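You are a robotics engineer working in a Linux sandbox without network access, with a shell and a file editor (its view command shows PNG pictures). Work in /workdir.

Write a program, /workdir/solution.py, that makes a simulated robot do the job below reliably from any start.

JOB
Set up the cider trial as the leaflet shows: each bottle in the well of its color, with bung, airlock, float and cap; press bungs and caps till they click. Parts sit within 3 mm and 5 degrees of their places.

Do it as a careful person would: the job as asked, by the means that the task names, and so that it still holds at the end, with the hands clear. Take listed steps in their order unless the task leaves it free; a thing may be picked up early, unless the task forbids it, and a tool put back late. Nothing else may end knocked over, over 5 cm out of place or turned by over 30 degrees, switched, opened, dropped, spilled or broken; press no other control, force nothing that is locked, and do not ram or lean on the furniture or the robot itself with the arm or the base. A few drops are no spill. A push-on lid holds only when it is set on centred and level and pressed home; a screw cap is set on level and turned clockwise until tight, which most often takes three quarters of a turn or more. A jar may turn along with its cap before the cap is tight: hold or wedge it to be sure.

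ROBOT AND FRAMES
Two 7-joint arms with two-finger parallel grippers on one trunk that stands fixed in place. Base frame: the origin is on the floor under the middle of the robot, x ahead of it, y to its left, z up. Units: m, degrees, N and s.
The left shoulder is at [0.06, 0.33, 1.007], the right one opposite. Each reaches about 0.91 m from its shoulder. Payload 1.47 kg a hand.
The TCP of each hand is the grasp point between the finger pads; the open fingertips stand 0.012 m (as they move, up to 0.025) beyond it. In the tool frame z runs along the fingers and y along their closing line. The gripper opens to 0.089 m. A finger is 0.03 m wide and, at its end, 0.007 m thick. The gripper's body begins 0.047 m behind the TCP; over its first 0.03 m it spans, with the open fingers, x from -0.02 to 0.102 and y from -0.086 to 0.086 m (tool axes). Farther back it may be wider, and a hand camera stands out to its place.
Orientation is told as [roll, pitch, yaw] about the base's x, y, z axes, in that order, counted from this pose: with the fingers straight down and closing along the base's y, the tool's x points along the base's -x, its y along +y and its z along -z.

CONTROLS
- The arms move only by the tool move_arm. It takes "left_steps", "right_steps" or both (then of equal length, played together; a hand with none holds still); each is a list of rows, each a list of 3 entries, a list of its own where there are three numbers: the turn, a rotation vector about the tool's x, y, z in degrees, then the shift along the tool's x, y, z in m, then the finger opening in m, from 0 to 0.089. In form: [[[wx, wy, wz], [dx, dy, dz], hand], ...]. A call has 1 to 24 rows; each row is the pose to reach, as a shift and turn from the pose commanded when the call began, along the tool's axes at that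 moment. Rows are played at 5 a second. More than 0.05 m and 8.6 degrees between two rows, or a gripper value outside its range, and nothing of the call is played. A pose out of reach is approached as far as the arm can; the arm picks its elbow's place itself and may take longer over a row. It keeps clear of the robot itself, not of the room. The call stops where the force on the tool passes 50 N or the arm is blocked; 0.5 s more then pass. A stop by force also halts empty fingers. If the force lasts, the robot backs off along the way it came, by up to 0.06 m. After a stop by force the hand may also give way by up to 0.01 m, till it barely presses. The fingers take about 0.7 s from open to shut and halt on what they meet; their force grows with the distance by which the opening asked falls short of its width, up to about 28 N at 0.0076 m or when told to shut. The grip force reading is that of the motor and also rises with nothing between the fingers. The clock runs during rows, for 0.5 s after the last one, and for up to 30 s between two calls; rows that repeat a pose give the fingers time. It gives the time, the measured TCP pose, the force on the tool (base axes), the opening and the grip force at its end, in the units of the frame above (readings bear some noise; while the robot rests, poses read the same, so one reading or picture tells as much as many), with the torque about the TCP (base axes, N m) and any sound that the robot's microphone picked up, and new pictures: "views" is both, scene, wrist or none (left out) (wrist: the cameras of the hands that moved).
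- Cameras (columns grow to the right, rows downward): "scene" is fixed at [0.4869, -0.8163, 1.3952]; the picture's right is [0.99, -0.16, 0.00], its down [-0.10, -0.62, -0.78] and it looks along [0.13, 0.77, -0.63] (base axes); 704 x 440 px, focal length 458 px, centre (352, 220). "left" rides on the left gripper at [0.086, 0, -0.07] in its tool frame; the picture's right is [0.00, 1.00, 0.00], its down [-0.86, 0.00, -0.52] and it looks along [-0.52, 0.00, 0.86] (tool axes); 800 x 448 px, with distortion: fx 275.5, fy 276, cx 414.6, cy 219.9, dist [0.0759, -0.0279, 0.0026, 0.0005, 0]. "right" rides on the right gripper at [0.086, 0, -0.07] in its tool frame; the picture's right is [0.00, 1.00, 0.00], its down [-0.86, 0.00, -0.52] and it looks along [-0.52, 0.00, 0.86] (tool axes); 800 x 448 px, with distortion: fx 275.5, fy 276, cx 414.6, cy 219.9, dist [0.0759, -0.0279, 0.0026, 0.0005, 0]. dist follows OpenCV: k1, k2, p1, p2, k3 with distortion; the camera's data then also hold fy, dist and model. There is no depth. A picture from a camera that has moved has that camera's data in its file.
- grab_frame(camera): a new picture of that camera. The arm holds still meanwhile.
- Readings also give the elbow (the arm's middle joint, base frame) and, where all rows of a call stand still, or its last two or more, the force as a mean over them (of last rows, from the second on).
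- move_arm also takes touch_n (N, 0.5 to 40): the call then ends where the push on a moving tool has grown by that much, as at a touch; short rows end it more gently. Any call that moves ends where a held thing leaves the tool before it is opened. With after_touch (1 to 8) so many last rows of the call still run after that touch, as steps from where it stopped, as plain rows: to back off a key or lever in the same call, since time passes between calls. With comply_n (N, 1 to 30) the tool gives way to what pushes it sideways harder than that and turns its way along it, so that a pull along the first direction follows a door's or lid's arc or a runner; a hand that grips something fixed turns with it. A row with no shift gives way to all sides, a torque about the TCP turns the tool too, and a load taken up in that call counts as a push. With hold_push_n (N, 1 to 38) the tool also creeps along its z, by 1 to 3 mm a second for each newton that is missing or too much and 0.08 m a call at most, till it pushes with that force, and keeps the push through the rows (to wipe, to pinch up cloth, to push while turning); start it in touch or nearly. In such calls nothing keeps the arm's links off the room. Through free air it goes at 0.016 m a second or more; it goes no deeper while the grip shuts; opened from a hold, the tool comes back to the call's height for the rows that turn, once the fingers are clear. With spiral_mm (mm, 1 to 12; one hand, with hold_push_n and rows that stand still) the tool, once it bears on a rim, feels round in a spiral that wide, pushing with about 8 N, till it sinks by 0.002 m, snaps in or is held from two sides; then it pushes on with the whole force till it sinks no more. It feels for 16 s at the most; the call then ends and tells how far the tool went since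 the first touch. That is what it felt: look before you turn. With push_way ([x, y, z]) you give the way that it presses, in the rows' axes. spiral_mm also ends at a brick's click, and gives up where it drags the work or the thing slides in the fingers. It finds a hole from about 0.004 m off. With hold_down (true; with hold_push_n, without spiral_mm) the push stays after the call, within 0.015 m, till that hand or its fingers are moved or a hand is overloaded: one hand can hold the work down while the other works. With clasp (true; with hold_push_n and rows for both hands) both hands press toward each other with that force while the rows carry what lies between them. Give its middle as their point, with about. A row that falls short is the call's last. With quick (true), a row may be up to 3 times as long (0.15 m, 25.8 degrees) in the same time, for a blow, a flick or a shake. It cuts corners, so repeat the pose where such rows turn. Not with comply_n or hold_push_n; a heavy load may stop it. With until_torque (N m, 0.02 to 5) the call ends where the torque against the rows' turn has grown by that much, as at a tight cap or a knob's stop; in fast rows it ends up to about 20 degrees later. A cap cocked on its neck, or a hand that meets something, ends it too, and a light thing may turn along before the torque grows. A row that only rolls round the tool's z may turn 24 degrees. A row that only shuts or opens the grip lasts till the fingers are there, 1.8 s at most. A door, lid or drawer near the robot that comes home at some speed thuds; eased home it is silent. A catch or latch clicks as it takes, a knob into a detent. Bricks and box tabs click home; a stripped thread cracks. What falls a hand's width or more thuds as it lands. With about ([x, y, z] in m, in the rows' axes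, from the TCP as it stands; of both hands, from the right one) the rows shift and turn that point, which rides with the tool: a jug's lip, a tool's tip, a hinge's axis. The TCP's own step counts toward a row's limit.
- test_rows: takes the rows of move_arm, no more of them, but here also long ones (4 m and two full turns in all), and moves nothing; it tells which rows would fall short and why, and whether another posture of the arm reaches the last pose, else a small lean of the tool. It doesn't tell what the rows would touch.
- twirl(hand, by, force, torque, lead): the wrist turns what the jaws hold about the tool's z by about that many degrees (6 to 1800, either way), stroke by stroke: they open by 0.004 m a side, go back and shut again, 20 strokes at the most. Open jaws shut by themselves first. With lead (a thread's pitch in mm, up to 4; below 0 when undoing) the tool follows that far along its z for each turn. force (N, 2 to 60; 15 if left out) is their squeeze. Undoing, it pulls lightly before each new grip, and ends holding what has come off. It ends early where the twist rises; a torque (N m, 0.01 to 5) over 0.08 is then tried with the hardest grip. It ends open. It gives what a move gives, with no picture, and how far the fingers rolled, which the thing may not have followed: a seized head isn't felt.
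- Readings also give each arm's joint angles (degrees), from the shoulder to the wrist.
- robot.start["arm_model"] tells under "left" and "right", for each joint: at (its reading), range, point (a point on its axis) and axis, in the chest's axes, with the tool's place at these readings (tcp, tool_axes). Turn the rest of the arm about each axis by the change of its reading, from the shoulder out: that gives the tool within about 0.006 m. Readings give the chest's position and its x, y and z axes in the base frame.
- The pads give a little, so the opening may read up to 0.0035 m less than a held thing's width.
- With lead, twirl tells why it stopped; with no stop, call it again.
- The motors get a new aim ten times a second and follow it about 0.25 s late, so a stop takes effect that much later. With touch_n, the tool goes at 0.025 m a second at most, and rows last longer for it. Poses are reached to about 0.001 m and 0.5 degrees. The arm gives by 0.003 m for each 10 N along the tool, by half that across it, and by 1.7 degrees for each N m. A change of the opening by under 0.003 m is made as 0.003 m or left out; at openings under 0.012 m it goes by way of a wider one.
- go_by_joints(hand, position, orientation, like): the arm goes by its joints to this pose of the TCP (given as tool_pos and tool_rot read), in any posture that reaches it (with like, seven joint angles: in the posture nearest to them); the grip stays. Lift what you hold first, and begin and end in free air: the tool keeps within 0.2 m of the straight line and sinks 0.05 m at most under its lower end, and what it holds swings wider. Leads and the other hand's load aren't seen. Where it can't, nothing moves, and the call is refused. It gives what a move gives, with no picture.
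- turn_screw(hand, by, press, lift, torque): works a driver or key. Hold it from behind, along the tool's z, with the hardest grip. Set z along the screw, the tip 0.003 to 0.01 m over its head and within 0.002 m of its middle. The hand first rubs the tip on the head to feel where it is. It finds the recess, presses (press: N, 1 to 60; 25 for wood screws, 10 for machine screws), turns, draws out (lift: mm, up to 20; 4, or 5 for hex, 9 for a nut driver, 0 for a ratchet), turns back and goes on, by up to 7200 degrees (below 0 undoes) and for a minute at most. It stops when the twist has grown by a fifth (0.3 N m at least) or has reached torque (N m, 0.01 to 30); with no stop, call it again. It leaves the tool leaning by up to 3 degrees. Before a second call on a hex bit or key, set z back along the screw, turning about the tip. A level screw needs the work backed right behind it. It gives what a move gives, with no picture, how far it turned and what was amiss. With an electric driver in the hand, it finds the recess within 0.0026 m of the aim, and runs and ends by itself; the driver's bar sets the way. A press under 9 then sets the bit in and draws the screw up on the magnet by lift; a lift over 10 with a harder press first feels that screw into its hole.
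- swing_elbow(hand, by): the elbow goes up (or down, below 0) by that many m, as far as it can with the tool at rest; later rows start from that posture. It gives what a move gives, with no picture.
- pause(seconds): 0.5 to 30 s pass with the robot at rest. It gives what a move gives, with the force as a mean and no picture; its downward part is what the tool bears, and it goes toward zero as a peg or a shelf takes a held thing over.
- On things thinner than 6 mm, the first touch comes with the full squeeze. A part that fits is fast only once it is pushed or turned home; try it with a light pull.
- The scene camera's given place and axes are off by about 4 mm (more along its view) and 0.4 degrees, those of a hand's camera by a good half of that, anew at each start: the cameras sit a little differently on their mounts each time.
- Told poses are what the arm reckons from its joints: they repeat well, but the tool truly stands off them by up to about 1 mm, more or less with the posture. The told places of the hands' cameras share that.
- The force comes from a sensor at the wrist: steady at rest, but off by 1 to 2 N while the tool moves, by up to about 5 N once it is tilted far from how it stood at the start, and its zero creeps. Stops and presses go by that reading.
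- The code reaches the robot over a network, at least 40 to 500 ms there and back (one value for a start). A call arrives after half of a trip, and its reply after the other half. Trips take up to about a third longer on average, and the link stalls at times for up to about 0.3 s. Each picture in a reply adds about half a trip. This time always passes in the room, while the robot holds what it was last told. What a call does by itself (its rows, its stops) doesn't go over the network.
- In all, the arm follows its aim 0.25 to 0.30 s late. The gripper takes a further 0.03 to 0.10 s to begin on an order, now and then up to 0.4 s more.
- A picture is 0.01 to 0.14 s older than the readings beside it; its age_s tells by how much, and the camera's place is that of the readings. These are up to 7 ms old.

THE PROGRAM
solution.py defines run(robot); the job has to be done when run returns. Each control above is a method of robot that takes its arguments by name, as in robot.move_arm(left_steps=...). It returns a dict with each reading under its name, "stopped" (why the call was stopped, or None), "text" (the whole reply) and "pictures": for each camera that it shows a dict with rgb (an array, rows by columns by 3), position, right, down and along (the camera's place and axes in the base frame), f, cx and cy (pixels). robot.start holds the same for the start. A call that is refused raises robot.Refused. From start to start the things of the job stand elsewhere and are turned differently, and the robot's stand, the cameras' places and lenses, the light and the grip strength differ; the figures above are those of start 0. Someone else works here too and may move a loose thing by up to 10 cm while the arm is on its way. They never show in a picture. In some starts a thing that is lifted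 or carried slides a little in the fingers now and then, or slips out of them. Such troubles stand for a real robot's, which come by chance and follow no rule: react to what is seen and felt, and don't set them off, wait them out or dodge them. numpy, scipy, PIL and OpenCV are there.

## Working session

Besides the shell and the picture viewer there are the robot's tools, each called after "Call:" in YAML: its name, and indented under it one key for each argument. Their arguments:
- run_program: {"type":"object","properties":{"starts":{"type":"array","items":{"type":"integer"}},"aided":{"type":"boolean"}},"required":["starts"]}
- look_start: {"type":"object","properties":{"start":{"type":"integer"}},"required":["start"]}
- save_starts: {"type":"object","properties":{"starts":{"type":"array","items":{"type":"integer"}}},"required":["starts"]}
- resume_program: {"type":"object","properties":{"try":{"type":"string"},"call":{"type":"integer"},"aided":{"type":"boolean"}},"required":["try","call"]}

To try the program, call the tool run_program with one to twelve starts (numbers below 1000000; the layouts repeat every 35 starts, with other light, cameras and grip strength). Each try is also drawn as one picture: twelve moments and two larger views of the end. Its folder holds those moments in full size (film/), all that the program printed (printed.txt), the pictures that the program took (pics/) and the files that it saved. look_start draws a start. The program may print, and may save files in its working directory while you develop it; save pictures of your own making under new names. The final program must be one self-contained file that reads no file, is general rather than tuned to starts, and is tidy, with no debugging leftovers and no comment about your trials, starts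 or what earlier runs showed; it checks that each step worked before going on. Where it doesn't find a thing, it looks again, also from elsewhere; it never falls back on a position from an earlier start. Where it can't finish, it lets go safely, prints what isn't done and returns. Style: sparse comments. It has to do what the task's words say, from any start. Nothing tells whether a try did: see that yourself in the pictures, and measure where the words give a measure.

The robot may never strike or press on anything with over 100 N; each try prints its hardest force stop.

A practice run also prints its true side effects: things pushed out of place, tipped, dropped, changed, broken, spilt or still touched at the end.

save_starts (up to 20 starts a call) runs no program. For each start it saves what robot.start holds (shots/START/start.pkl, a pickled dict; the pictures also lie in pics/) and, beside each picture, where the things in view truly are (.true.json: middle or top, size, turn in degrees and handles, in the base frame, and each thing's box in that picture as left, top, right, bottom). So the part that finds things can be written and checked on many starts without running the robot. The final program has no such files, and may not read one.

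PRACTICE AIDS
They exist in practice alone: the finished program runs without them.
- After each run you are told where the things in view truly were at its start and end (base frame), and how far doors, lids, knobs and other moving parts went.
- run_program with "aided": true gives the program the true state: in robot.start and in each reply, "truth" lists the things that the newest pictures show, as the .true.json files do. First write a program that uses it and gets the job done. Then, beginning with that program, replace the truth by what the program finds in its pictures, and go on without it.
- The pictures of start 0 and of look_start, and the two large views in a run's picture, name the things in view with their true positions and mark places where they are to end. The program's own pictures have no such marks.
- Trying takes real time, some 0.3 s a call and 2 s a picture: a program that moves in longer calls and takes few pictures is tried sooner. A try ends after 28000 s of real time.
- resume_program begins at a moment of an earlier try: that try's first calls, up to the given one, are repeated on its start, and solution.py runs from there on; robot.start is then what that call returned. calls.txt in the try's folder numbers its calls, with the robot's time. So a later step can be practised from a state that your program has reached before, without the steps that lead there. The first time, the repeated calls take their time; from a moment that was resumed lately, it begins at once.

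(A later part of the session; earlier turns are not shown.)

```bash
cd /workdir; ls; ls dev | head -100; cat dev/build.sh
```

```text
dev
pics
runs
shots
solution.py
start0
tab.py
aid1.py
base0.py
base1.py
build.sh
cal.pkl
cal.py
cal2.py
cal3.py
cam.py
col.py
core.py
data.py
ed.py
ev.py
ev.sh
ev2.py
fin.py
final_031.py
final_036.py
final_037.py
final_039.py
hook_drop.py
hook_gap.py
hook_nat.py
hook_nat2.py
hook_slide.py
kin.py
lg.py
m1.py
m2.py
m2_026.py
m2_027.py
m2_030.py
m2_031.py
m2_037.py
m2_c2.py
m2_old.py
mont.py
proto.py
recal.py
rz.py
show.py
slips.py
sol_aided.py
t1.py
t10.py
t11.py
t12.py
t13.py
t14.py
t15.py
t16.py
t17.py
t18.py
t19.py
t2.py
t20.py
t21.py
t22.py
t23.py
t24.py
t25.py
t26.py
t27.py
t28.py
t29.py
t3.py
t30.py
t31.py
t32.py
t33.py
t34.py
t35.py
t36.py
t37.py
t38.py
t39.py
t4.py
t40.py
t41.py
t42.py
t43.py
t44.py
t45.py
t46.py
t47.py
t48.py
t49.py
t5.py
t50.py
t51.py
t52.py
t6.py
t6b.py
t7.py
t8.py
t9.py
v1.py
v2.py
v2_026.py
#!/bin/bash
# build.sh [dev [hook.py]] -> /workdir/solution.py
cd /workdir/dev
cat v2.py v3.py m2.py > core.py
if [ "$1" = dev ]; then cat core.py wrap.py $2 > ../solution.py; else cp core.py ../solution.py; fi
python -m pyflakes ../solution.py 2>/dev/null; python -c "import ast;ast.parse(open('/workdir/solution.py').read())"
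```

```bash
cd /workdir/dev; wc -l v2.py v3.py m2.py; cat m2.py | sed -n 1,420p
```

```text
  559 v2.py
   75 v3.py
  909 m2.py
 1543 total


OPEN = 0.089
SPARE = 0.022
BOARD = 0.008
SLACK = 0.015
GENTLE, STEEP = 52, 68
AWKWARD = list(itertools.product((0, -0.006, 0.006, -0.012, 0.012, -0.02, 0.02), (0, -12, 12, -24, 24)))
SHIFTED, STUCK = "it has shifted in the fingers", "the arm did not get through"
PRESSING_EDGE = np.array([-0.015, 0, fingertip(0.0)])


class Trouble(Exception):
    """A step did not go as planned."""


class Impasse(Trouble):
    """The same, where trying again is unlikely to help."""


@functools.lru_cache(64)
def hand_points(gap):
    """Points on the fingers, the gripper's body, the camera and the wrist, in the tool frame."""
    tip, half = fingertip(gap), gap / 2
    blocks = [((-0.015, 0.015), (half, half + 0.008), (tip - 0.012, tip)),
              ((-0.015, 0.015), (half, half + 0.012), (tip - 0.045, tip - 0.012)),
              ((-0.017, 0.017), (half, half + 0.042), (-0.075, tip - 0.05)),
              ((-0.02, 0.102), (0, 0.035), (-0.077, -0.047)),
              ((-0.058, 0.11), (0, 0.04), (-0.12, -0.082)),
              ((-0.04, 0.04), (0, 0.04), (-0.2, -0.13)),
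              ((-0.115, 0.045), (0, 0.055), (-0.28, -0.21))]
    points = np.concatenate([box(*(np.linspace(a, b, 2 + int((b - a) / 0.014)) for a, b in block)) for block in blocks])
    return np.concatenate([points, points * [1, -1, 1]])


def azimuth_of(tool):
    return bearing(np.cross(UP, tool[:, 1]))


def hold_tilt(part, tool):
    """The tilt at which the hand holds this part upright."""
    x, _, z = part.axis @ tool
    return np.degrees(np.arctan2(x, -z))


def holding(held, azimuth):
    """The tool axes in which the held part stands upright."""
    tool = aim(azimuth, hold_tilt(held, np.eye(3)))
    return lean(tool @ held.axis).T @ tool


def mountable(part, tool, steepest=STEEP):
    return 15 < hold_tilt(part, tool) < steepest and abs(part.axis @ tool[:, 1]) < 0.3


class Grasp:
    """A way to take a part, with the fingers closing across it or, if it lies, on its ends.

    Where room or reach is short, the hand can be shifted off the part's middle and rolled to one side.
    """

    def __init__(self, part, azimuth, tilt, spare, shift=0.0, roll=0):
        self.azimuth, self.tilt, self.spare, self.shift, self.roll = azimuth, tilt, spare, shift, roll
        kind, self.width = part.kind, part.kind.width
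        if standing(part):
            self.tool = lean(part.axis * np.sign(part.axis[2])) @ aim(azimuth, tilt)
        else:
            quarters = round(wrap(azimuth - bearing(part.axis)) / 90)
            self.tool = aim(bearing(part.axis) + 90 * quarters, tilt)
            self.width = kind.height if quarters % 2 else kind.width
        self.gap = min(self.width + spare, OPEN)
        level = part.bottom() + 0.0025
        if mountable(part, self.tool):
            down, slant, below = -part.axis, hold_tilt(part, self.tool), kind.grip / 2
            centre = part.top + down * below
        else:
            down, slant = -UP, tilt
            centre = part.body if self.width == kind.width else part.middle
            if standing(part):
                centre = np.r_[centre[:2], max(level, part.middle[2] - 0.012) + 0.005]
            below = 0.005 if standing(part) else min(centre[2] - level, 0.013, 0.6 * spare)
        side = 1 if slant >= 0 else -1
        behind = side * min(below * np.tan(np.radians(45 - abs(slant))), 0.015)
        corner = centre + down * below - behind * np.cross(self.tool[:, 1], down)
        tcp, out = corner - self.tool @ [-0.015 * side, 0, fingertip(self.width)], heading(azimuth_of(self.tool))
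        spin = turn(np.radians(roll) * out)
        self.tcp, self.tool = centre + spin @ (tcp - centre) + shift * out, spin @ self.tool
        too_low = level - 0.0005 - self.tcp[2] - fingers_lowest(self.tool, self.width)
        self.tcp += max(too_low, 0) * (UP + down * [1, 1, 0])

    def renewed(self, part):
        return Grasp(part, self.azimuth, self.tilt, self.spare, self.shift, self.roll)

    def bites(self, part):
        """True if the pads reach over the part's axis."""
        x, _, z = ((np.linspace(part.top, 2 * part.body - part.top, 9)[1:-1] - self.tcp) @ self.tool).T
        return ((np.abs(x) < 0.014) & (z < fingertip(self.width) - 0.001)).any()

    def held(self, part):
        """The part in the tool's frame, once the fingers have centred it."""
        axis, middle = part.axis @ self.tool, (part.middle - self.tcp) @ self.tool
        axis = unit(axis * [1, 0, 1]) if abs(axis[1]) < 0.5 else np.array([0, np.sign(axis[1]), 0])
        return Part(part.kind, middle * [1, 0, 1] + axis * part.kind.height / 2, axis)


def carried(held, tcp, tool):
    return Part(held.kind, tcp + tool @ held.top, tool @ held.axis)


def fingers_lowest(tool, gap):
    return (box([-0.015, 0.015], [-gap / 2 - 0.008, gap / 2 + 0.008], [fingertip(gap)]) @ tool[2]).min()


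class Hand:
    """One arm. tcp and tool follow the pose last commanded, from which the rows of a move count."""

    def __init__(self, robot, name):
        self.robot, self.name, self.reply = robot, name, robot.start
        self.side = 1 if name == "left" else -1
        self.shoulder = np.array(robot.start["chest position"]) + [0.06, 0.33 * self.side, 0]
        self.tcp, self.tool = self.measured()
        self.gap, self.load, self.width, self.clicked = OPEN, None, 0.0, False
        self.mount, self.gains = np.zeros(6), np.ones(3)
        self.failed = []

    def read(self, key):
        return np.array(self.reply[f"{self.name}_{key}"])

    def measured(self):
        return self.read("tool_pos"), Rotation.from_euler("xyz", self.read("tool_rot"), degrees=True).as_matrix() @ FLIP

    def sync(self):
        self.tcp, self.tool = self.measured()

    def shuns(self, azimuth):
        """How often a move from about this side has failed with the part in work."""
        return sum(abs(wrap(azimuth - before)) < 25 for before in self.failed)

    def radial(self, point):
        return bearing(point - self.shoulder)

    def slack(self, tcp, tool):
        """How far within the arm's reach a pose lies."""
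        x, y, z = (tcp - self.shoulder) @ tool - [0, 0, 0.247]
        return 0.6488 - np.hypot(z, np.hypot(x, y) - 0.076)

    def reaches(self, tcp, tool, rise=0.0):
        return (abs(wrap(azimuth_of(tool) - self.radial(tcp))) < 116
                and min(self.slack(tcp, tool), self.slack(tcp + rise * UP, tool)) > SLACK)

    def call(self, control, **arguments):
        try:
            reply = getattr(self.robot, control)(**arguments)
        except self.robot.Refused:
            raise Trouble("the robot refused a move")
        self.clicked |= "snap" in str(reply.get("heard"))
        return reply

    def unfold(self):
        """Brings the arm into its working posture, with the elbow up and the camera on top."""
        orientation = Rotation.from_matrix(aim(0, 30) @ FLIP).as_euler("xyz", degrees=True).tolist()
        for x, y, z in ((0.52, 0.42, 1.12), (0.58, 0.33, 1.1), (0.5, 0.25, 1.1), (0.6, 0.45, 1.15)):
            with contextlib.suppress(Trouble):
                self.reply = self.call("go_by_joints", hand=self.name, position=[x, y * self.side, z],
                                       orientation=orientation, like=[0, 0, 0, 130, 0, 0, 0])
                break
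        self.sync()

    def twisted(self):
        return np.abs(self.read("joint angles")[::2]).max() > 85

    def play(self, poses, **options):
        """One call through these poses. True if it ran to its end."""
        rows = [[Rotation.from_matrix(self.tool.T @ tool).as_rotvec(degrees=True).tolist(),
                 ((tcp - self.tcp) @ self.tool).tolist(), float(self.gap)] for tcp, tool in poses]
        self.reply = self.call("move_arm", **{self.name + "_steps": rows}, views="none", **options)
        stopped = self.reply["stopped"]
        self.tcp, self.tool = self.measured() if stopped or "hold_push_n" in options else poses[-1]
        if self.load and self.read("finger_gap") < self.width - 0.004:
            self.load, self.gap = None, self.width + 0.01
            raise Trouble("it slipped out of the fingers")
        return not stopped

    def follow(self, poses, speed, rest=2, **options):
        """Moves through these poses, by at most speed a row. True if nothing stopped it."""
        rows, last = [], (self.tcp, self.tool)
        for k, (tcp, tool) in enumerate(poses):
            shift, spin = tcp - last[0], Rotation.from_matrix(last[1].T @ tool).as_rotvec()
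            length = max(np.linalg.norm(shift) / speed, np.linalg.norm(spin) / np.radians(7))
            if length > 0.4 or k == len(poses) - 1:
                count = int(length) + 1
                rows += [(last[0] + shift * i / count, last[1] @ turn(spin * i / count)) for i in range(1, count + 1)]
                last = (tcp, tool)
        rows += [last] * rest
        return all(self.play(rows[k:k + 24], **options) for k in range(0, len(rows), 24))

    def go(self, tcp, speed=0.015, **options):
        return self.follow([(tcp, self.tool)], speed, **options)

    def glide(self, poses, speed, within=0.002, **options):
        """A move through free air, which has to arrive."""
        goal, axes = poses[-1]
        for _ in range(3):
            done = self.follow(poses, speed, **options)
            self.sync()
            miss = max(np.linalg.norm(self.tcp - goal), 0.08 * np.abs(self.tool - axes).max())
            if not done or not within < miss < 0.02:
                break
            poses, speed = poses[-1:], 0.01
        if not done or miss > 0.005:
            self.failed.append(azimuth_of(axes))
            raise Trouble(STUCK)

    def shift(self, by, speed=0.015):
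        self.glide([(self.tcp + by, self.tool)], speed)

    def push(self, firm):
        """Presses down with the fingertips' edge kept on one vertical, till it has clicked and the push is firm."""
        free, back, after = self.read("contact_force"), -heading(self.radial(self.tcp)), 0
        start = self.tcp + self.tool @ PRESSING_EDGE
        for step in range(15):
            force, (tcp, tool) = self.read("contact_force") - free, self.measured()
            after += self.clicked
            if after and (force[2] > firm or after > 2 and force[2] > 8):
                return
            sideways = force * [0.0002, 0.0003, 0] + (start - tcp - tool @ PRESSING_EDGE) * [1, 1, 0]
            if not self.go(self.tcp + sideways - 0.004 * UP + 0.0006 * (step > 0) * back, 0.0022, rest=1):
                break
        if not self.clicked:
            way = unit(0.2 * back - UP) @ self.tool
            self.play([(self.tcp, self.tool)] * 14, hold_push_n=38, push_way=way.tolist())

    def even_out(self, top):
        """Presses all round the middle of a part's top, to take out any lean that is left."""
        tool = self.tool
        for off in (120, -120, 0):
            tcp = top + 0.008 * heading(self.radial(top) + off) - tool @ PRESSING_EDGE
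            self.glide([(tcp + 0.004 * UP, tool)], 0.01)
            self.go(tcp - 0.014 * UP, 0.0015, touch_n=18)
            self.glide([(tcp + 0.008 * UP, tool)], 0.01)

    def set_gap(self, gap):
        self.gap = gap
        self.play([(self.tcp, self.tool)] * 3)

    def let_go(self, gap):
        self.load = None
        self.set_gap(gap)

    def look(self):
        picture = self.call("grab_frame", camera=self.name)["pictures"][self.name]
        return View(picture, *self.measured(), self.read("finger_gap"), self.mount, self.gains)

    def adjust(self, views, table):
        """Sets the camera's white balance by the table top and its mount by the open fingers."""
        wood = colours_at(views[-1], box(np.arange(0.55, 0.85, 0.01), np.arange(-0.22, 0.22, 0.01), [table]))
        self.gains = np.array([180, 143, 93]) / np.median(wood[(wood[:, 0] > 1.3 * wood[:, 2]) & (wood[:, 0] > 50)], 0)
        self.mount = calibrate([self.renew(view) for view in views])[0]
        return [self.renew(view) for view in views]

    def renew(self, view):
        return View(view.lens, view.tcp, view.tool, view.gap, self.mount, self.gains)


def cells(points):
    index = np.rint((points[..., :2] - GRID[0, 0, :2]) / STEP).astype(int)
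    return np.clip(index[..., 0], 0, GRID.shape[0] - 1), np.clip(index[..., 1], 0, GRID.shape[1] - 1)


def raise_ground(ground, points):
    mask = np.zeros(ground.shape, np.uint8)
    cv2.fillConvexPoly(mask, cv2.convexHull(np.int32(np.column_stack(cells(points)[::-1]))), 1)
    np.maximum(ground, mask * np.float32(points[:, 2].max()), out=ground)


def widen(ground, margin, how=cv2.MORPH_DILATE):
    return cv2.morphologyEx(ground, how, np.uint8(disc(margin) > 0.4))


def patches(mask, radius):
    """The convex hulls of those patches of a mask that are wider than a disc."""
    solid = widen(widen(np.uint8(mask), 0.01, cv2.MORPH_CLOSE), radius, cv2.MORPH_OPEN)
    count, labels = cv2.connectedComponents(solid)
    hulls = np.zeros(mask.shape, np.float32)
    for label in range(1, count):
        raise_ground(hulls, GRID[labels == label] + UP)
    return hulls


def depth_inside(mask):
    return cv2.distanceTransform(np.uint8(mask), cv2.DIST_L2, 5) * STEP


def overlap(ground, points, tcp, tool):
    """How far these points of the tool frame would lie under the ground's surface."""
    points = tcp + points @ tool.T
    return (ground[cells(points)] - points[:, 2]).max()


class Site:
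    """A well and the parts that stand in it so far."""

    def __init__(self, colour, mouth):
        self.colour, self.mouth, self.parts = colour, mouth, []

    def base(self):
        """The part that takes the next one; the cap goes onto the airlock, like the float."""
        return self.parts[min(len(self.parts), 3) - 1]

    def seat(self):
        return self.base().top if self.parts else self.mouth

    def home(self, kind):
        return Part(kind, self.seat() + (kind.height - kind.sink) * UP)


class Job:
    def __init__(self, robot):
        self.robot = robot
        self.hands = [Hand(robot, "left"), Hand(robot, "right")]
        self.active = self.hands[0]
        self.table = 0.74
        self.fixed = np.full(GRID.shape[:2], self.table + 0.16, np.float32)
        self.loose, self.sites, self.troubles = [], [], []

    # Moving

    def known(self):
        return self.loose + [part for site in self.sites for part in site.parts]

    def ground(self, margin=0.0, without=()):
        """The height of everything known, with each thing grown sideways by the margin."""
        ground = self.fixed.copy()
        if self.sites:
            raise_ground(ground, block_corners(self.block))
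        for part in self.known():
            if part not in without:
                for piece in part.pieces():
                    raise_ground(ground, piece)
        return widen(ground, margin) if margin else ground

    def use(self, hand):
        if self.active is not hand:
            self.park(self.active)
        self.active = hand

    def park(self, hand):
        """Takes the hand up and aside, where a twisted arm has room to unfold."""
        tcp = np.array([0.5, 0.48 * hand.side, 1.1])
        try:
            self.travel(hand, tcp, aim(hand.radial(tcp), 30))
        except Trouble:
            if hand.tcp[2] < 1.02:
                raise
            return hand.unfold()
        if hand.twisted():
            hand.unfold()

    def travel(self, hand, goal, tool):
        """Goes to a pose over all that stands between; a load is kept low, but with room to slide in the fingers."""
        ends = [azimuth_of(hand.tool), azimuth_of(tool)]
        first, last = (turn(np.radians(-azimuth) * UP) @ axes for azimuth, axes in zip(ends, (hand.tool, tool)))
        spin = Rotation.from_matrix(first.T @ last).as_rotvec()
        length = apart(goal, hand.tcp) + 0.12 * (np.radians(abs(ends[1] - ends[0])) + np.linalg.norm(spin))
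        points = hand_points(hand.width if hand.load else max(hand.gap, float(hand.read("finger_gap"))))
        if hand.load:
            slide = -hand.load.kind.grip / 2 * UP @ hand.tool
            points = np.concatenate([points, hand.load.points(), hand.load.points() + slide])
        margin = 0.011 if hand.load else 0.02
        ground, poses = self.ground(margin + 0.003), []
        shares = np.linspace(0, 1, int(length / 0.01) + 2)
        for share in shares:
            tcp = hand.tcp + share * (goal - hand.tcp)
            axes = turn(np.radians(np.interp(share, [0, 1], ends)) * UP) @ first @ turn(share * spin)
            if hand.load:
                tcp[2] = min(hand.tcp[2], goal[2])
            if 0 < share < 1 and not (hand.load and hand.load.kind is BOTTLE):
                leans = (axes @ turn([0, np.radians(by), 0]) for by in sorted(range(-60, 61, 2), key=abs))
                axes = next((leant for leant in leans if hand.slack(tcp, leant) > SLACK / 2), axes)
            poses.append((tcp + max(overlap(ground, points, tcp, axes) + margin, 0) * UP, axes))
        heights = np.array([tcp[2] for tcp, _ in poses])
        heights[[0, -1]] = np.maximum(heights[[0, -1]], [hand.tcp[2], goal[2]])
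        heights = (heights - 1.5 * length * np.abs(shares[:, None] - shares)).max(1)
        heights = np.minimum(np.maximum.accumulate(heights), np.maximum.accumulate(heights[::-1])[::-1])
        poses = [(np.r_[tcp[:2], z], axes) for (tcp, axes), z in zip(poses, heights)]
        hand.glide(poses[:1] * 2 + poses + [(goal, tool)], 0.02 if hand.load else 0.04)

    def overlook(self, hand, point, height=0.17):
        """A picture from above the point, or from as near to there as the arm gets."""
        self.use(hand)
        if hand.twisted():
            self.park(hand)
        ground, points, azimuth = self.ground(0.015), hand_points(OPEN), hand.radial(point)
        for back, tilt in itertools.product(np.arange(0, 0.6, 0.02), (30, 35, 40, 45, 50)):
            tool = aim(azimuth, tilt)
            tcp = point + height * UP - back * heading(azimuth) - tool @ [0.086, 0, -0.07]
            tcp = tcp + max(overlap(ground, points, tcp, tool) + 0.02, 0) * UP
            if hand.reaches(tcp, tool):
                break
        hand.gap = OPEN
        self.travel(hand, tcp, tool)
        return hand.look()

    def nearest_hand(self, point):
        return min(self.hands, key=lambda hand: apart(hand.shoulder, point) - 0.08 * (hand is self.active))

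    # Finding things

    def survey(self):
        for hand in self.hands:
            hand.unfold()
        views = []
        for hand in self.hands[::-1]:
            self.use(hand)
            taken = []
            for x, y, z in ((0.58, 0.33, 1.05), (0.66, 0.2, 1.0), (0.62, 0.05, 1.0)):
                tcp = np.array([x, y * hand.side, z])
                self.travel(hand, tcp, aim(hand.radial(tcp), 45))
                taken.append(hand.look())
            views += hand.adjust(taken, self.table)
```

```bash
cd /workdir/dev; cat m2.py | sed -n 420,909p
```

```text
            views += hand.adjust(taken, self.table)
        for y in (0.0, 0.3, -0.3, 0.15, -0.15, 0.5, -0.5, None):
            if self.take_stock(views) or y is None:
                break
            point = np.array([0.72, y, self.table])
            views.append(self.overlook(self.nearest_hand(point), point, 0.35))
        if not self.sites:
            raise Trouble("the block was not found")
        self.map_table(views)

    def take_stock(self, views):
        """Finds the block and the parts. True if all are there."""
        block, quality = find_block(views, self.table + BLOCK_SIZE[2])
        if quality < 0.5:
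            return False
        self.table, loose = block[2] - BLOCK_SIZE[2], []
        for kind in (BOTTLE, BUNG, CAP, AIRLOCK, FLOAT):
            loose += find_standing(kind, views, self.table + BOARD, loose)[:3]
        self.block, self.loose = block, loose
        self.sites = [Site(colour, None) for colour in well_tints(views, block)]
        self.move_block(block)
        bottles = [part for part in loose if part.kind is BOTTLE]
        for bottle in bottles:
            bottle.colour = label_tint(views, bottle.top, [other.top for other in bottles if other is not bottle])
        return len(loose) == 15 and all(np.linalg.norm(thing.colour) > 0.15 for thing in bottles + self.sites)

    def move_block(self, block):
        block[3] -= np.pi * round((block[3] - self.block[3]) / np.pi)
        origin, axes = block_pose(block)
        for site, mouth in zip(self.sites, origin + WELLS @ axes.T):
            for part in site.parts:
                part.top = part.top + mouth - site.mouth
            site.mouth = mouth
        self.block = block

    def map_table(self, views):
        """Marks the bare table top, the boards under the parts, the airlocks' rack and what stands behind."""
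        tops = np.array([part.top for part in self.loose] + [self.block[:3]])
        block = np.zeros(GRID.shape[:2], np.float32)
        raise_ground(block, block_corners(self.block, 0.012))
        wood = np.max([np.prod(layer(view, "wood", self.table), axis=0) for view in views], axis=0)
        bare = cv2.blur(wood, (3, 3)) > 0.5
        near = np.min([apart(GRID, part.top) for part in self.loose], axis=0, initial=1) < 0.07
        board = patches(near & ~bare & (block == 0), 0.012) > 0
        self.floors = [(bare | (block > 0)) & ~board & (GRID[..., 0] > tops[:, 0].min() - 0.05), board]
        self.fixed = np.float32(self.table + BOARD * board)
        row = [part.top for part in self.loose if part.kind is AIRLOCK]
        if len(row) > 1:
            along = unit(max((a - b for a, b in itertools.combinations(row, 2)), key=np.linalg.norm) * [1, 1, 0])
            ends = box([-0.032, 0.032], [-0.016, 0.016], [-0.055]) @ [along, np.cross(UP, along), UP]
            raise_ground(self.fixed, np.concatenate([top + ends for top in row]))
        behind = (GRID[..., 0] > tops[:, 0].max() + 0.04) & (np.abs(GRID[..., 1]) < 0.56)
        inside = depth_inside(widen(patches(behind & ~bare & ~board & (block == 0), 0.022), 0.015))
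        self.fixed = np.maximum(self.fixed, (inside > 0) * (self.table + np.minimum(0.06 + 1.7 * inside, 0.3)))

    def look_past(self, point, height):
        """A picture from above the point with the known parts left out."""
        view = self.overlook(self.nearest_hand(point), point, height)
        for part in self.known():
            for piece in part.pieces():
                view.hide(piece)
        return view

    def search(self, part):
        """Finds a part that has moved or fallen."""
        best, likeliest = 0.42, None
        for found, score in self.sightings(part):
            if score > best:
                best, likeliest = score, found
            if best > 0.58:
                break
        if not likeliest:
            raise Impasse("it was not found")
        part.move(likeliest)
        self.loose.append(part)

    def sightings(self, part):
        """Things that may be the part, as (pose, score), from close by at first and then from all over the table."""
        kind, views, tried = part.kind, [], []
        start = np.r_[np.clip(self.active.tcp[0], 0.62, 0.8), self.active.tcp[1], self.table]
        sweep = box([0.6, 0.8], np.arange(-0.6, 0.61, 0.2), [self.table])
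        ground = self.ground(without=self.known())
        possible = (widen(np.uint8(self.floors[0] | self.floors[1]), 0.02) > 0) & (ground < self.table + 0.05)
        possible &= np.min([apart(GRID, hand.shoulder) for hand in self.hands], axis=0) < 0.83
        if kind in (AIRLOCK, FLOAT):
            possible &= np.abs(ground - self.block[2]) > 1e-5
        for point in [start + [0, -0.07, 0], start + [0, 0.07, 0], *sorted(sweep, key=lambda p: apart(p, start))]:
            views = views[-3:] + [self.look_past(point, 0.32)]
            if len(views) < 2:
                continue
            raised = ground + (0.05 if kind is BOTTLE else 0.013)
            places = [(part.body, part.bottom())] * (not tried)
            places += [(place, ground[cells(place)])
                       for _, place in spots(views, kind.name, min(kind.width / 2, 0.015), [raised], 4, possible)]
            guesses = [identify(kind, views, place, [floor]) for place, floor in places
                       if all(apart(place, other) > 0.02 for other in tried)]
            for guess, score in sorted(guesses, key=lambda g: -g[1])[:2]:
                if score > 0.35 and all(apart(guess.body, other) > 0.01 for other in tried):
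                    tried.append(guess.body)
                    yield self.examine(guess)

    def examine(self, guess):
        """Tells from close pictures how a part lies."""
        top = guess.summit()
        azimuth = self.nearest_hand(top).radial(top)
        views = [self.look_past(top + reach * heading(azimuth + off), 0.17)
                 for off, reach in ((180, 0.08), (75, 0.09), (-75, 0.09))]
        floors = self.table + np.array([0.002, 0.012, 0.023, 0.034])
        part, score = identify(guess.kind, views, guess.body, floors, (0, -25, 25))
        if score > 0.42 and part.kind in (FLOAT, CAP) and not standing(part):
            for end in (part, part.flipped()):
                views.append(self.look_past(end.top + 0.085 * heading(bearing(end.axis)), 0.135))
            part = measure(part, views, part.kind.fallen, 0, 0.002, 0.05)[0]
        return right_way_round(part, views), score

    # Planning

    def grasps(self, hand, part, grounds, offsets=((0, 0),)):
        """The grasps that this hand can reach and has room for, amply or barely, best first, as (cost, grasp)."""
        radial, bottom = hand.radial(part.middle), part.bottom()
        grounds = [np.where(ground < bottom + 0.005, np.minimum(ground, bottom), ground) for ground in grounds]
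        best = 60 if part.axis[2] < -0.8 else 30
        if standing(part):
            ways = itertools.product(radial + np.arange(-105, 106, 15), (30, 35, 40, 45, 20, 60))
        else:
            ways = itertools.product(bearing(part.axis) + np.arange(0, 360, 90), (30, 45, 60, 15, 0, -15, -25, -30))
        found = []
        for (azimuth, tilt), (shift, roll) in itertools.product(ways, offsets):
            for ground, spare, rise, cost in zip(grounds, (SPARE, 0.01), (0.08, 0.04), (0, 2)):
                grasp = Grasp(part, azimuth, tilt, spare, shift, roll)
                if (hand.reaches(grasp.tcp, grasp.tool, rise) and (shift == roll == 0 or grasp.bites(part))
                        and overlap(ground, hand_points(grasp.gap), grasp.tcp, grasp.tool) < 0):
                    cost += abs(wrap(azimuth - radial)) / 60 + abs(tilt - best) / 60 + (grasp.width != part.kind.width)
                    cost += apart(hand.shoulder, part.top) / 2 + 1.5 * hand.shuns(azimuth)
                    cost += 50 * abs(shift) + abs(roll) / 20
                    found.append((cost, grasp))
                    break
        return sorted(found, key=lambda f: f[0])

    def delivery(self, hand, held, site, ground):
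        """The azimuth from which the hand can set what it holds into the site, or None."""
        kind = held.kind
        azimuths = hand.radial(site.mouth) + np.array([0, 15, -15, 30, -30, 45, -45, 60, -60])
        for azimuth in sorted(azimuths, key=hand.shuns):
            tool = holding(held, azimuth)
            tcp = site.seat() + (kind.height - min(kind.sink, 0.026)) * UP - tool @ held.top
            if hand.reaches(tcp, tool, 0.05) and overlap(ground, hand_points(kind.width + SPARE), tcp, tool) < 0:
                return azimuth
        return None

    def surroundings(self, part, site):
        """The ground round a part, with and without a margin, and the ground round its site."""
        return [self.ground(0.003, [part]), self.ground(0, [part])], self.ground(0.003, [part] + site.parts)

    def direct_plan(self, part, site, near, around, steepest=GENTLE):
        """The best (cost, hand, grasp) that takes the part straight to the site, or None."""
        plans = []
        for hand in self.hands:
            for cost, grasp in self.grasps(hand, part, near):
                if (mountable(part, grasp.tool, steepest)
                        and self.delivery(hand, grasp.held(part), site, around) is not None):
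                    plans.append((cost + 0.05 * (hand is not self.active), hand, grasp))
                    break
        return min(plans, key=lambda plan: plan[0], default=None)

    def free_spots(self, part):
        """Places on the table or a board, well back from the edges, where a part can be set down."""
        ground = self.ground(without=[part])
        room = np.max([depth_inside(floor & (ground < self.table + height + 0.004))
                       for floor, height in zip(self.floors, (0, BOARD))], axis=0)
        score = (room > 0.048) * (np.abs(GRID[..., 1]) < 0.5) * (1 + 10 * np.minimum(room, 0.08) - GRID[..., 0])
        return [place + ground[cells(place)] * UP for _, place in peaks(score * (GRID[..., 0] < 0.76), GRID, 0.06, 14)]

    def setting(self, held, spot, tool):
        """Where the TCP is when the held part, or else a fingertip, meets the floor at the spot."""
        part = carried(held, np.zeros(3), tool)
        return spot - part.body * [1, 1, 0] - min(part.bottom(), fingers_lowest(tool, part.kind.width) - 0.002) * UP

    def settings(self, hand, held, spots_free, ground):
        """The ways to set down what a hand holds, as (cost, spot, tool, the pose in which it comes to rest)."""
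        kind, upright = held.kind, hold_tilt(held, np.eye(3))
        ends = [0] if kind is BOTTLE else [0, 90 - kind.slope, 180]
        tilts = {np.clip(round(wrap(upright - end)), -30, 60) for end in ends} | {30}
        points = hand_points(min(max(kind.width, abs(held.axis[1]) * kind.height) + SPARE, OPEN))
        for spot, off, tilt in itertools.product(spots_free, range(-105, 106, 21), tilts):
            tool = aim(hand.radial(spot) + off, tilt)
            tcp, axis = self.setting(held, spot, tool), tool @ held.axis
            if hand.reaches(tcp, tool, 0.08) and overlap(ground, points, tcp, tool) < 0:
                rest = resting(kind, spot, axis, spot[2])
                if kind is not BOTTLE or axis[2] > 0.99:
                    cost = abs(off) / 120 + abs(tilt - 30) / 120 + angle(axis, rest.axis) / 15 + (1 - rest.axis[2]) ** 2
                    yield cost + 1.5 * hand.shuns(azimuth_of(tool)), spot, tool, rest

    def detours(self, part, near, offsets):
        """The ways to take a part and set it down otherwise, best first, as (cost, its new pose, the move)."""
        best, spots_free = {}, self.free_spots(part)
        for hand in self.hands:
            for cost, grasp in self.grasps(hand, part, near, offsets)[:4]:
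                for more, spot, tool, rest in self.settings(hand, grasp.held(part), spots_free, near[0]):
                    key, total = (*spot, *rest.axis.round(1)), cost + more + 2 * apart(spot, part.body)
                    changed = apart(spot, part.body) > 0.05 or angle(rest.axis, part.axis) > 30
                    if changed and total < best.get(key, [np.inf])[0]:
                        best[key] = (total, rest, (hand, grasp, (spot, tool)))
        return sorted(best.values(), key=lambda option: option[0])

    def plan(self, part, site):
        """(hand, grasp, None) to mount the part now, or (hand, grasp, (spot, tool)) to set it down better first."""
        near, around = self.surroundings(part, site)
        options = []
        for steepest in (STEEP,) if part.kind is AIRLOCK else (GENTLE, STEEP):
            direct = self.direct_plan(part, site, near, around, steepest)
            if direct:
                return direct[1], direct[2], None
            options = options or self.detours(part, near, [(0, 0)]) or self.detours(part, near, AWKWARD)
            for cost, rest, move in options:
                if cost < options[0][0] + 2.5 and self.direct_plan(rest, site, near[:1], around, steepest):
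                    return move
        if not options:
            raise Impasse("no hand can get at it")
        return options[0][2]

    # Handling

    def refine(self, part, views, allowed, axis):
        """Measures a part anew. False if it has moved by more than allowed or points away from this axis."""
        upright = part.axis[2] > 0.995
        sights, swing = (part.kind.close, 0.001) if upright else (part.kind.fallen, 0.03 if standing(part) else 0.15)
        pose, quality = measure(part, views[-1:], sights, 0.012, 0.001, swing)
        if quality < 0.5:
            raise Trouble("it is not where it was")
        if part.kind in (FLOAT, CAP) and hollowness(pose, views[-1:]) > 0:
            part.move(pose.flipped())
            return False
        moved = np.linalg.norm(np.cross(pose.middle - part.middle, unit(part.middle - views[-1].eye))) > allowed
        part.move(pose if moved else measure(pose, views, sights, 0, 0.003, swing)[0])
        return not moved and angle(part.axis, axis) < 8

    def pick(self, hand, part, grasp):
        """Takes the part. False if it turned out to lie a little otherwise."""
        views, axis = [self.overlook(hand, part.summit())], part.axis
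        if not self.refine(part, views, 0.009, axis):
            return False
        grasp = grasp.renewed(part)
        above = part.summit()[2] + 0.01 - grasp.tcp[2] - fingers_lowest(grasp.tool, grasp.width)
        hand.gap = grasp.gap
        self.travel(hand, grasp.tcp + above * UP, grasp.tool)
        for rest in (above, 0):
            views.append(hand.look())
            if not self.refine(part, views, 0.004, axis):
                return False
            grasp = grasp.renewed(part)
            path = [(grasp.tcp + above * UP, grasp.tool), (grasp.tcp, grasp.tool)]
            if rest and not hand.follow(path, 0.006, touch_n=8):
                hand.failed.append(grasp.azimuth)
                raise Trouble("a finger met something")
        grasp.tcp, grasp.tool = views[-1].tcp, views[-1].tool
        hand.set_gap(0.0)
        hand.width = float(hand.read("finger_gap"))
        if not -(0.01 if part.kind is BUNG else 0.004) < hand.width - grasp.width < 0.004:
            hand.failed.append(grasp.azimuth)
            hand.let_go(grasp.gap)
            raise Trouble("the fingers did not close on it")
        hand.load = grasp.held(part)
        self.loose.remove(part)
        return True

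    def put_down(self, hand, part, spot, tool):
        tcp = self.setting(hand.load, spot, tool)
        self.travel(hand, tcp + 0.025 * UP, tool)
        hand.go(tcp - 0.008 * UP, 0.003, touch_n=4)
        self.release(hand, part, resting(part.kind, spot, tool @ hand.load.axis, spot[2]))
        self.loose.append(part)

    def release(self, hand, part, pose):
        part.move(pose)
        hand.let_go(min(max(hand.width, part.kind.width) + SPARE, OPEN))
        hand.shift((part.summit()[2] + 0.015 - hand.tcp[2] - fingers_lowest(hand.tool, hand.gap)) * UP, 0.01)

    def sight_seat(self, site, view, sure):
        """Measures the opening that the held part is to enter. False if the block has been moved."""
        if site.parts:
            base = site.base()
            pose, quality = measure(base, [view], base.kind.close, 0.006, 0.0005)
            if quality > 0.6:
                base.move(pose)
                return True
        else:
            block, quality = fit_block([view], self.block, 0.006, [0.003, 0.003, 0.001, 0.01])
            if quality > 0.5:
                self.move_block(block)
                return True
        before, (block, found) = site.mouth, find_block([view], self.block[2])
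        if found > 0.45:
            self.move_block(block)
        if apart(site.mouth, before) > 0.004:
            return False
        if sure and quality < 0.45:
            raise Impasse("its seat is not as it was")
        return True

    def sight_load(self, hand, view):
        """Measures how the part sits in the fingers now. False if it has turned in them."""
        before = carried(hand.load, view.tcp, view.tool)
        now, quality = find_held(before, view)
        if quality < 0.56:
            if SHIFTED in self.troubles:
                return True
            raise Trouble(SHIFTED)
        turned = angle(now.axis, before.axis) > {BUNG: 9, CAP: 5}.get(now.kind, 2.5)
        axis = (now.axis if turned else before.axis) @ view.tool * [1, now.kind is BOTTLE, 1]
        hand.load = Part(now.kind, (now.top - view.tcp) @ view.tool, unit(axis))
        return not turned

    def line_up(self, hand, site):
        """Holds the part upright just short of the site, sights both and gives the TCP at which they meet."""
        kind = hand.load.kind
        for _ in range(4):
            azimuth = self.delivery(hand, hand.load, site, self.ground(0.003, site.parts))
            if azimuth is None or not mountable(hand.load, np.eye(3), STEEP + 6):
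                raise Trouble("it cannot be set in as it is held")
            tilt = hold_tilt(hand.load, np.eye(3))
            tool, back = holding(hand.load, azimuth), (0.055 + 0.002 * max(tilt - 45, 0)) * heading(azimuth)
            self.travel(hand, site.seat() + (kind.height + 0.02) * UP - back - tool @ hand.load.top, tool)
            view = hand.look()
            if self.sight_load(hand, view) & self.sight_seat(site, view, tilt < GENTLE):
                break
        return site.seat() - hand.tool @ (hand.load.top - kind.height * hand.load.axis)

    def insert(self, hand, part, site):
        kind = part.kind
        depth, force, enough = {BOTTLE: (0.032, 14, 0.02), BUNG: (0.019, 11, 0.0045), AIRLOCK: (0.027, 5, 0.014),
                                FLOAT: (0.019, 5, 0.014), CAP: (0.011, 5, 0.003)}[kind]
        for nudge in ((0, 0), (0, 0), (0.002, 0), (-0.002, 0), (0, 0.002), (0, -0.002)):
            entry, tool = self.line_up(hand, site) + np.r_[nudge, 0], hand.tool
            free = hand.read("contact_force")
            hand.glide([(entry + 0.018 * UP, tool), (entry + 0.005 * UP, tool)], 0.012, 0.0006, touch_n=10)
            end = entry - depth * UP - 0.002 * (kind is BUNG) * heading(hand.radial(entry))
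            hand.go(end, 0.002, touch_n=force)
            if (entry - hand.measured()[0])[2] < enough:
                hand.glide([(entry + 0.005 * UP, tool)], 0.008)
                if kind is not BUNG or (hand.read("contact_force") - free)[2] > -2:
                    continue
                hand.go(end, 0.002, touch_n=force)  # It is in after all: the bottle has come up with it.
            return self.release(hand, part, site.home(kind))
        raise Trouble("it does not go in")

    def seated(self, part, site):
        """Looks whether the part stands in its seat. If it is there at all, it counts as found."""
        kind, home = part.kind, site.home(part.kind)
        hand = max(self.hands, key=lambda h: (self.pressing(h, home.top, 0) is not None, h is self.active))
        across = np.cross(UP, heading(hand.radial(home.top)))
        views = [self.overlook(hand, home.top + side * across, 0.15) for side in (-0.025, 0.025)]
        pose, quality = measure(home, views, kind.seated, 0.004, 0.004)
        rise, most = (pose.top - home.top)[2], 0.0165 if kind is BUNG else 0.005
        good = quality > 0.55 and apart(pose.top, home.top) < 0.004 and -0.005 < rise < most
        if kind is FLOAT:
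            good = good and plain(pose, views)
        if good:
            part.move(pose if kind in (BUNG, CAP) else Part(kind, np.r_[pose.top[:2], home.top[2]]))
        else:
            floors = site.seat()[2] - np.array([0.024, 0.013, 0.003])
            pose, score = identify(kind, views, home.top, floors, range(-75, 76, 25))
            if score < 0.8:
                return False
            part.move(pose)
            good = kind is BUNG and pose.axis[2] > 0.99 and apart(pose.top, home.top) < 0.003
        self.loose.append(part)
        return good

    def pressing(self, hand, point, off):
        """The pose in which the shut fingertips touch the point, or None if it is out of reach."""
        for tilt in (30, 35, 40, 45):
            tool = aim(hand.radial(point) + off, tilt)
            tcp = point - tool @ PRESSING_EDGE
            if hand.reaches(tcp, tool, 0.05):
                return tcp, tool
        return None

    def press(self, part, site):
        """Presses a bung or cap home, from other sides too if need be. True once it has clicked."""
        hand = self.active
        for off, ahead in ((0, 0), (60, 0), (-60, 0), (0, 0.005), (0, -0.005)):
            pose = self.pressing(hand, part.top + ahead * heading(hand.radial(part.top)), off)
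            if pose:
                hand.gap = 0.0
                self.travel(hand, pose[0] + 0.025 * UP, pose[1])
                hand.glide([(pose[0] + 0.003 * UP, pose[1])], 0.015, 0.001)
                hand.push(24 if part.kind is BUNG else 8)
                hand.glide([(pose[0] + 0.015 * UP, pose[1])], 0.01)
                if hand.clicked:
                    part.move(site.home(part.kind))
                    if part.kind is BUNG:
                        hand.even_out(part.top)
                    return True
        return False

    def lower(self, hand):
        """Lowers what the hand holds till it touches, and lets go."""
        with contextlib.suppress(Trouble):
            hand.go(np.r_[hand.tcp[:2], self.table], 0.005, touch_n=4)
        hand.let_go(min(hand.width + SPARE, OPEN))
        hand.go(hand.tcp + 0.08 * UP)
        hand.sync()

    def recover(self, part):
        """Leaves the hand empty and clear after trouble."""
        hand = self.active
        hand.go(hand.tcp + 0.04 * UP)
        hand.sync()
        if hand.load:
            ways = list(self.settings(hand, hand.load, self.free_spots(part), self.ground(0.003)))
            if not ways or self.troubles[-2:] == [STUCK, STUCK]:
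                return self.lower(hand)
            _, spot, tool, _ = min(ways, key=lambda way: way[0] + 2 * apart(way[1], hand.tcp)
                                   + abs(azimuth_of(way[2]) - azimuth_of(hand.tool)) / 120)
            self.put_down(hand, part, spot, tool)

    def mount(self, part, site):
        """Sets one part into a site, whatever happens to it on the way."""
        self.troubles, trouble = [], None
        for hand in self.hands:
            hand.clicked, hand.failed = False, []
        for _ in range(16):
            try:
                if trouble:
                    self.loose = [other for other in self.loose if other is not part]
                    self.recover(part)
                    trouble = None
                if part not in self.loose and apart(self.active.tcp, site.mouth) < 0.09 and self.seated(part, site):
                    if part.kind not in (BUNG, CAP) or self.press(part, site):
                        self.loose.remove(part)
                        return site.parts.append(part)
                if part not in self.loose:
                    self.search(part)
                hand, grasp, stop = self.plan(part, site)
                if not self.pick(hand, part, grasp):
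                    continue
                if stop:
                    self.put_down(hand, part, *stop)
                else:
                    self.insert(hand, part, site)
            except Trouble as error:
                trouble = str(error)
                print(f"The {part.kind.name}: {trouble}.")
                self.troubles.append(trouble)
                if self.troubles.count(trouble) >= (2 if isinstance(error, Impasse) else 4):
                    break
        self.recover(part)

    def choose(self, kind, site):
        """The part for this site: the bottle of its colour, or else the one that is easiest to bring."""
        parts = [part for part in self.loose if part.kind is kind]
        if kind is BOTTLE:
            sites = [site] + [other for other in self.sites if other is not site and not other.parts]
            parts += [Part(kind, site.mouth) for _ in sites[len(parts):]]
            return max(itertools.permutations(parts), key=lambda order: sum(
                unit(part.colour + 1e-9) @ unit(other.colour) for part, other in zip(order, sites)))[0]

        def cost(part):
            plan = self.direct_plan(part, site, *self.surroundings(part, site))
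            return (plan[0] if plan else 10) + part.top[0]

        return min(parts, key=cost, default=Part(kind, site.mouth))

    def work(self):
        self.survey()
        for level, kind in 2 * list(enumerate(KINDS)):
            supply = np.mean([part.top for part in self.loose if part.kind is kind] or [self.block[:3]], axis=0)
            for site in 2 * sorted(self.sites, key=lambda site: -apart(site.mouth, supply)):
                if len(site.parts) == level:
                    self.mount(self.choose(kind, site), site)
            if sum(part.kind is BOTTLE for part in self.known()) < 3:
                raise Trouble("a bottle is lost and may lie in the way")

    def finish(self):
        if self.active.load:
            self.lower(self.active)
        self.park(self.active)


def run(robot):
    job = Job(robot)
    for step in (job.work, job.finish):
        try:
            step()
        except Trouble as trouble:
            print(f"Stopped, as {trouble}.")
    for number, count in enumerate([len(site.parts) for site in job.sites] or [0, 0, 0], 1):
        if count < len(KINDS):
            print(f"Not done in well {number}: {', '.join(kind.name for kind in KINDS[count:])}.")
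```

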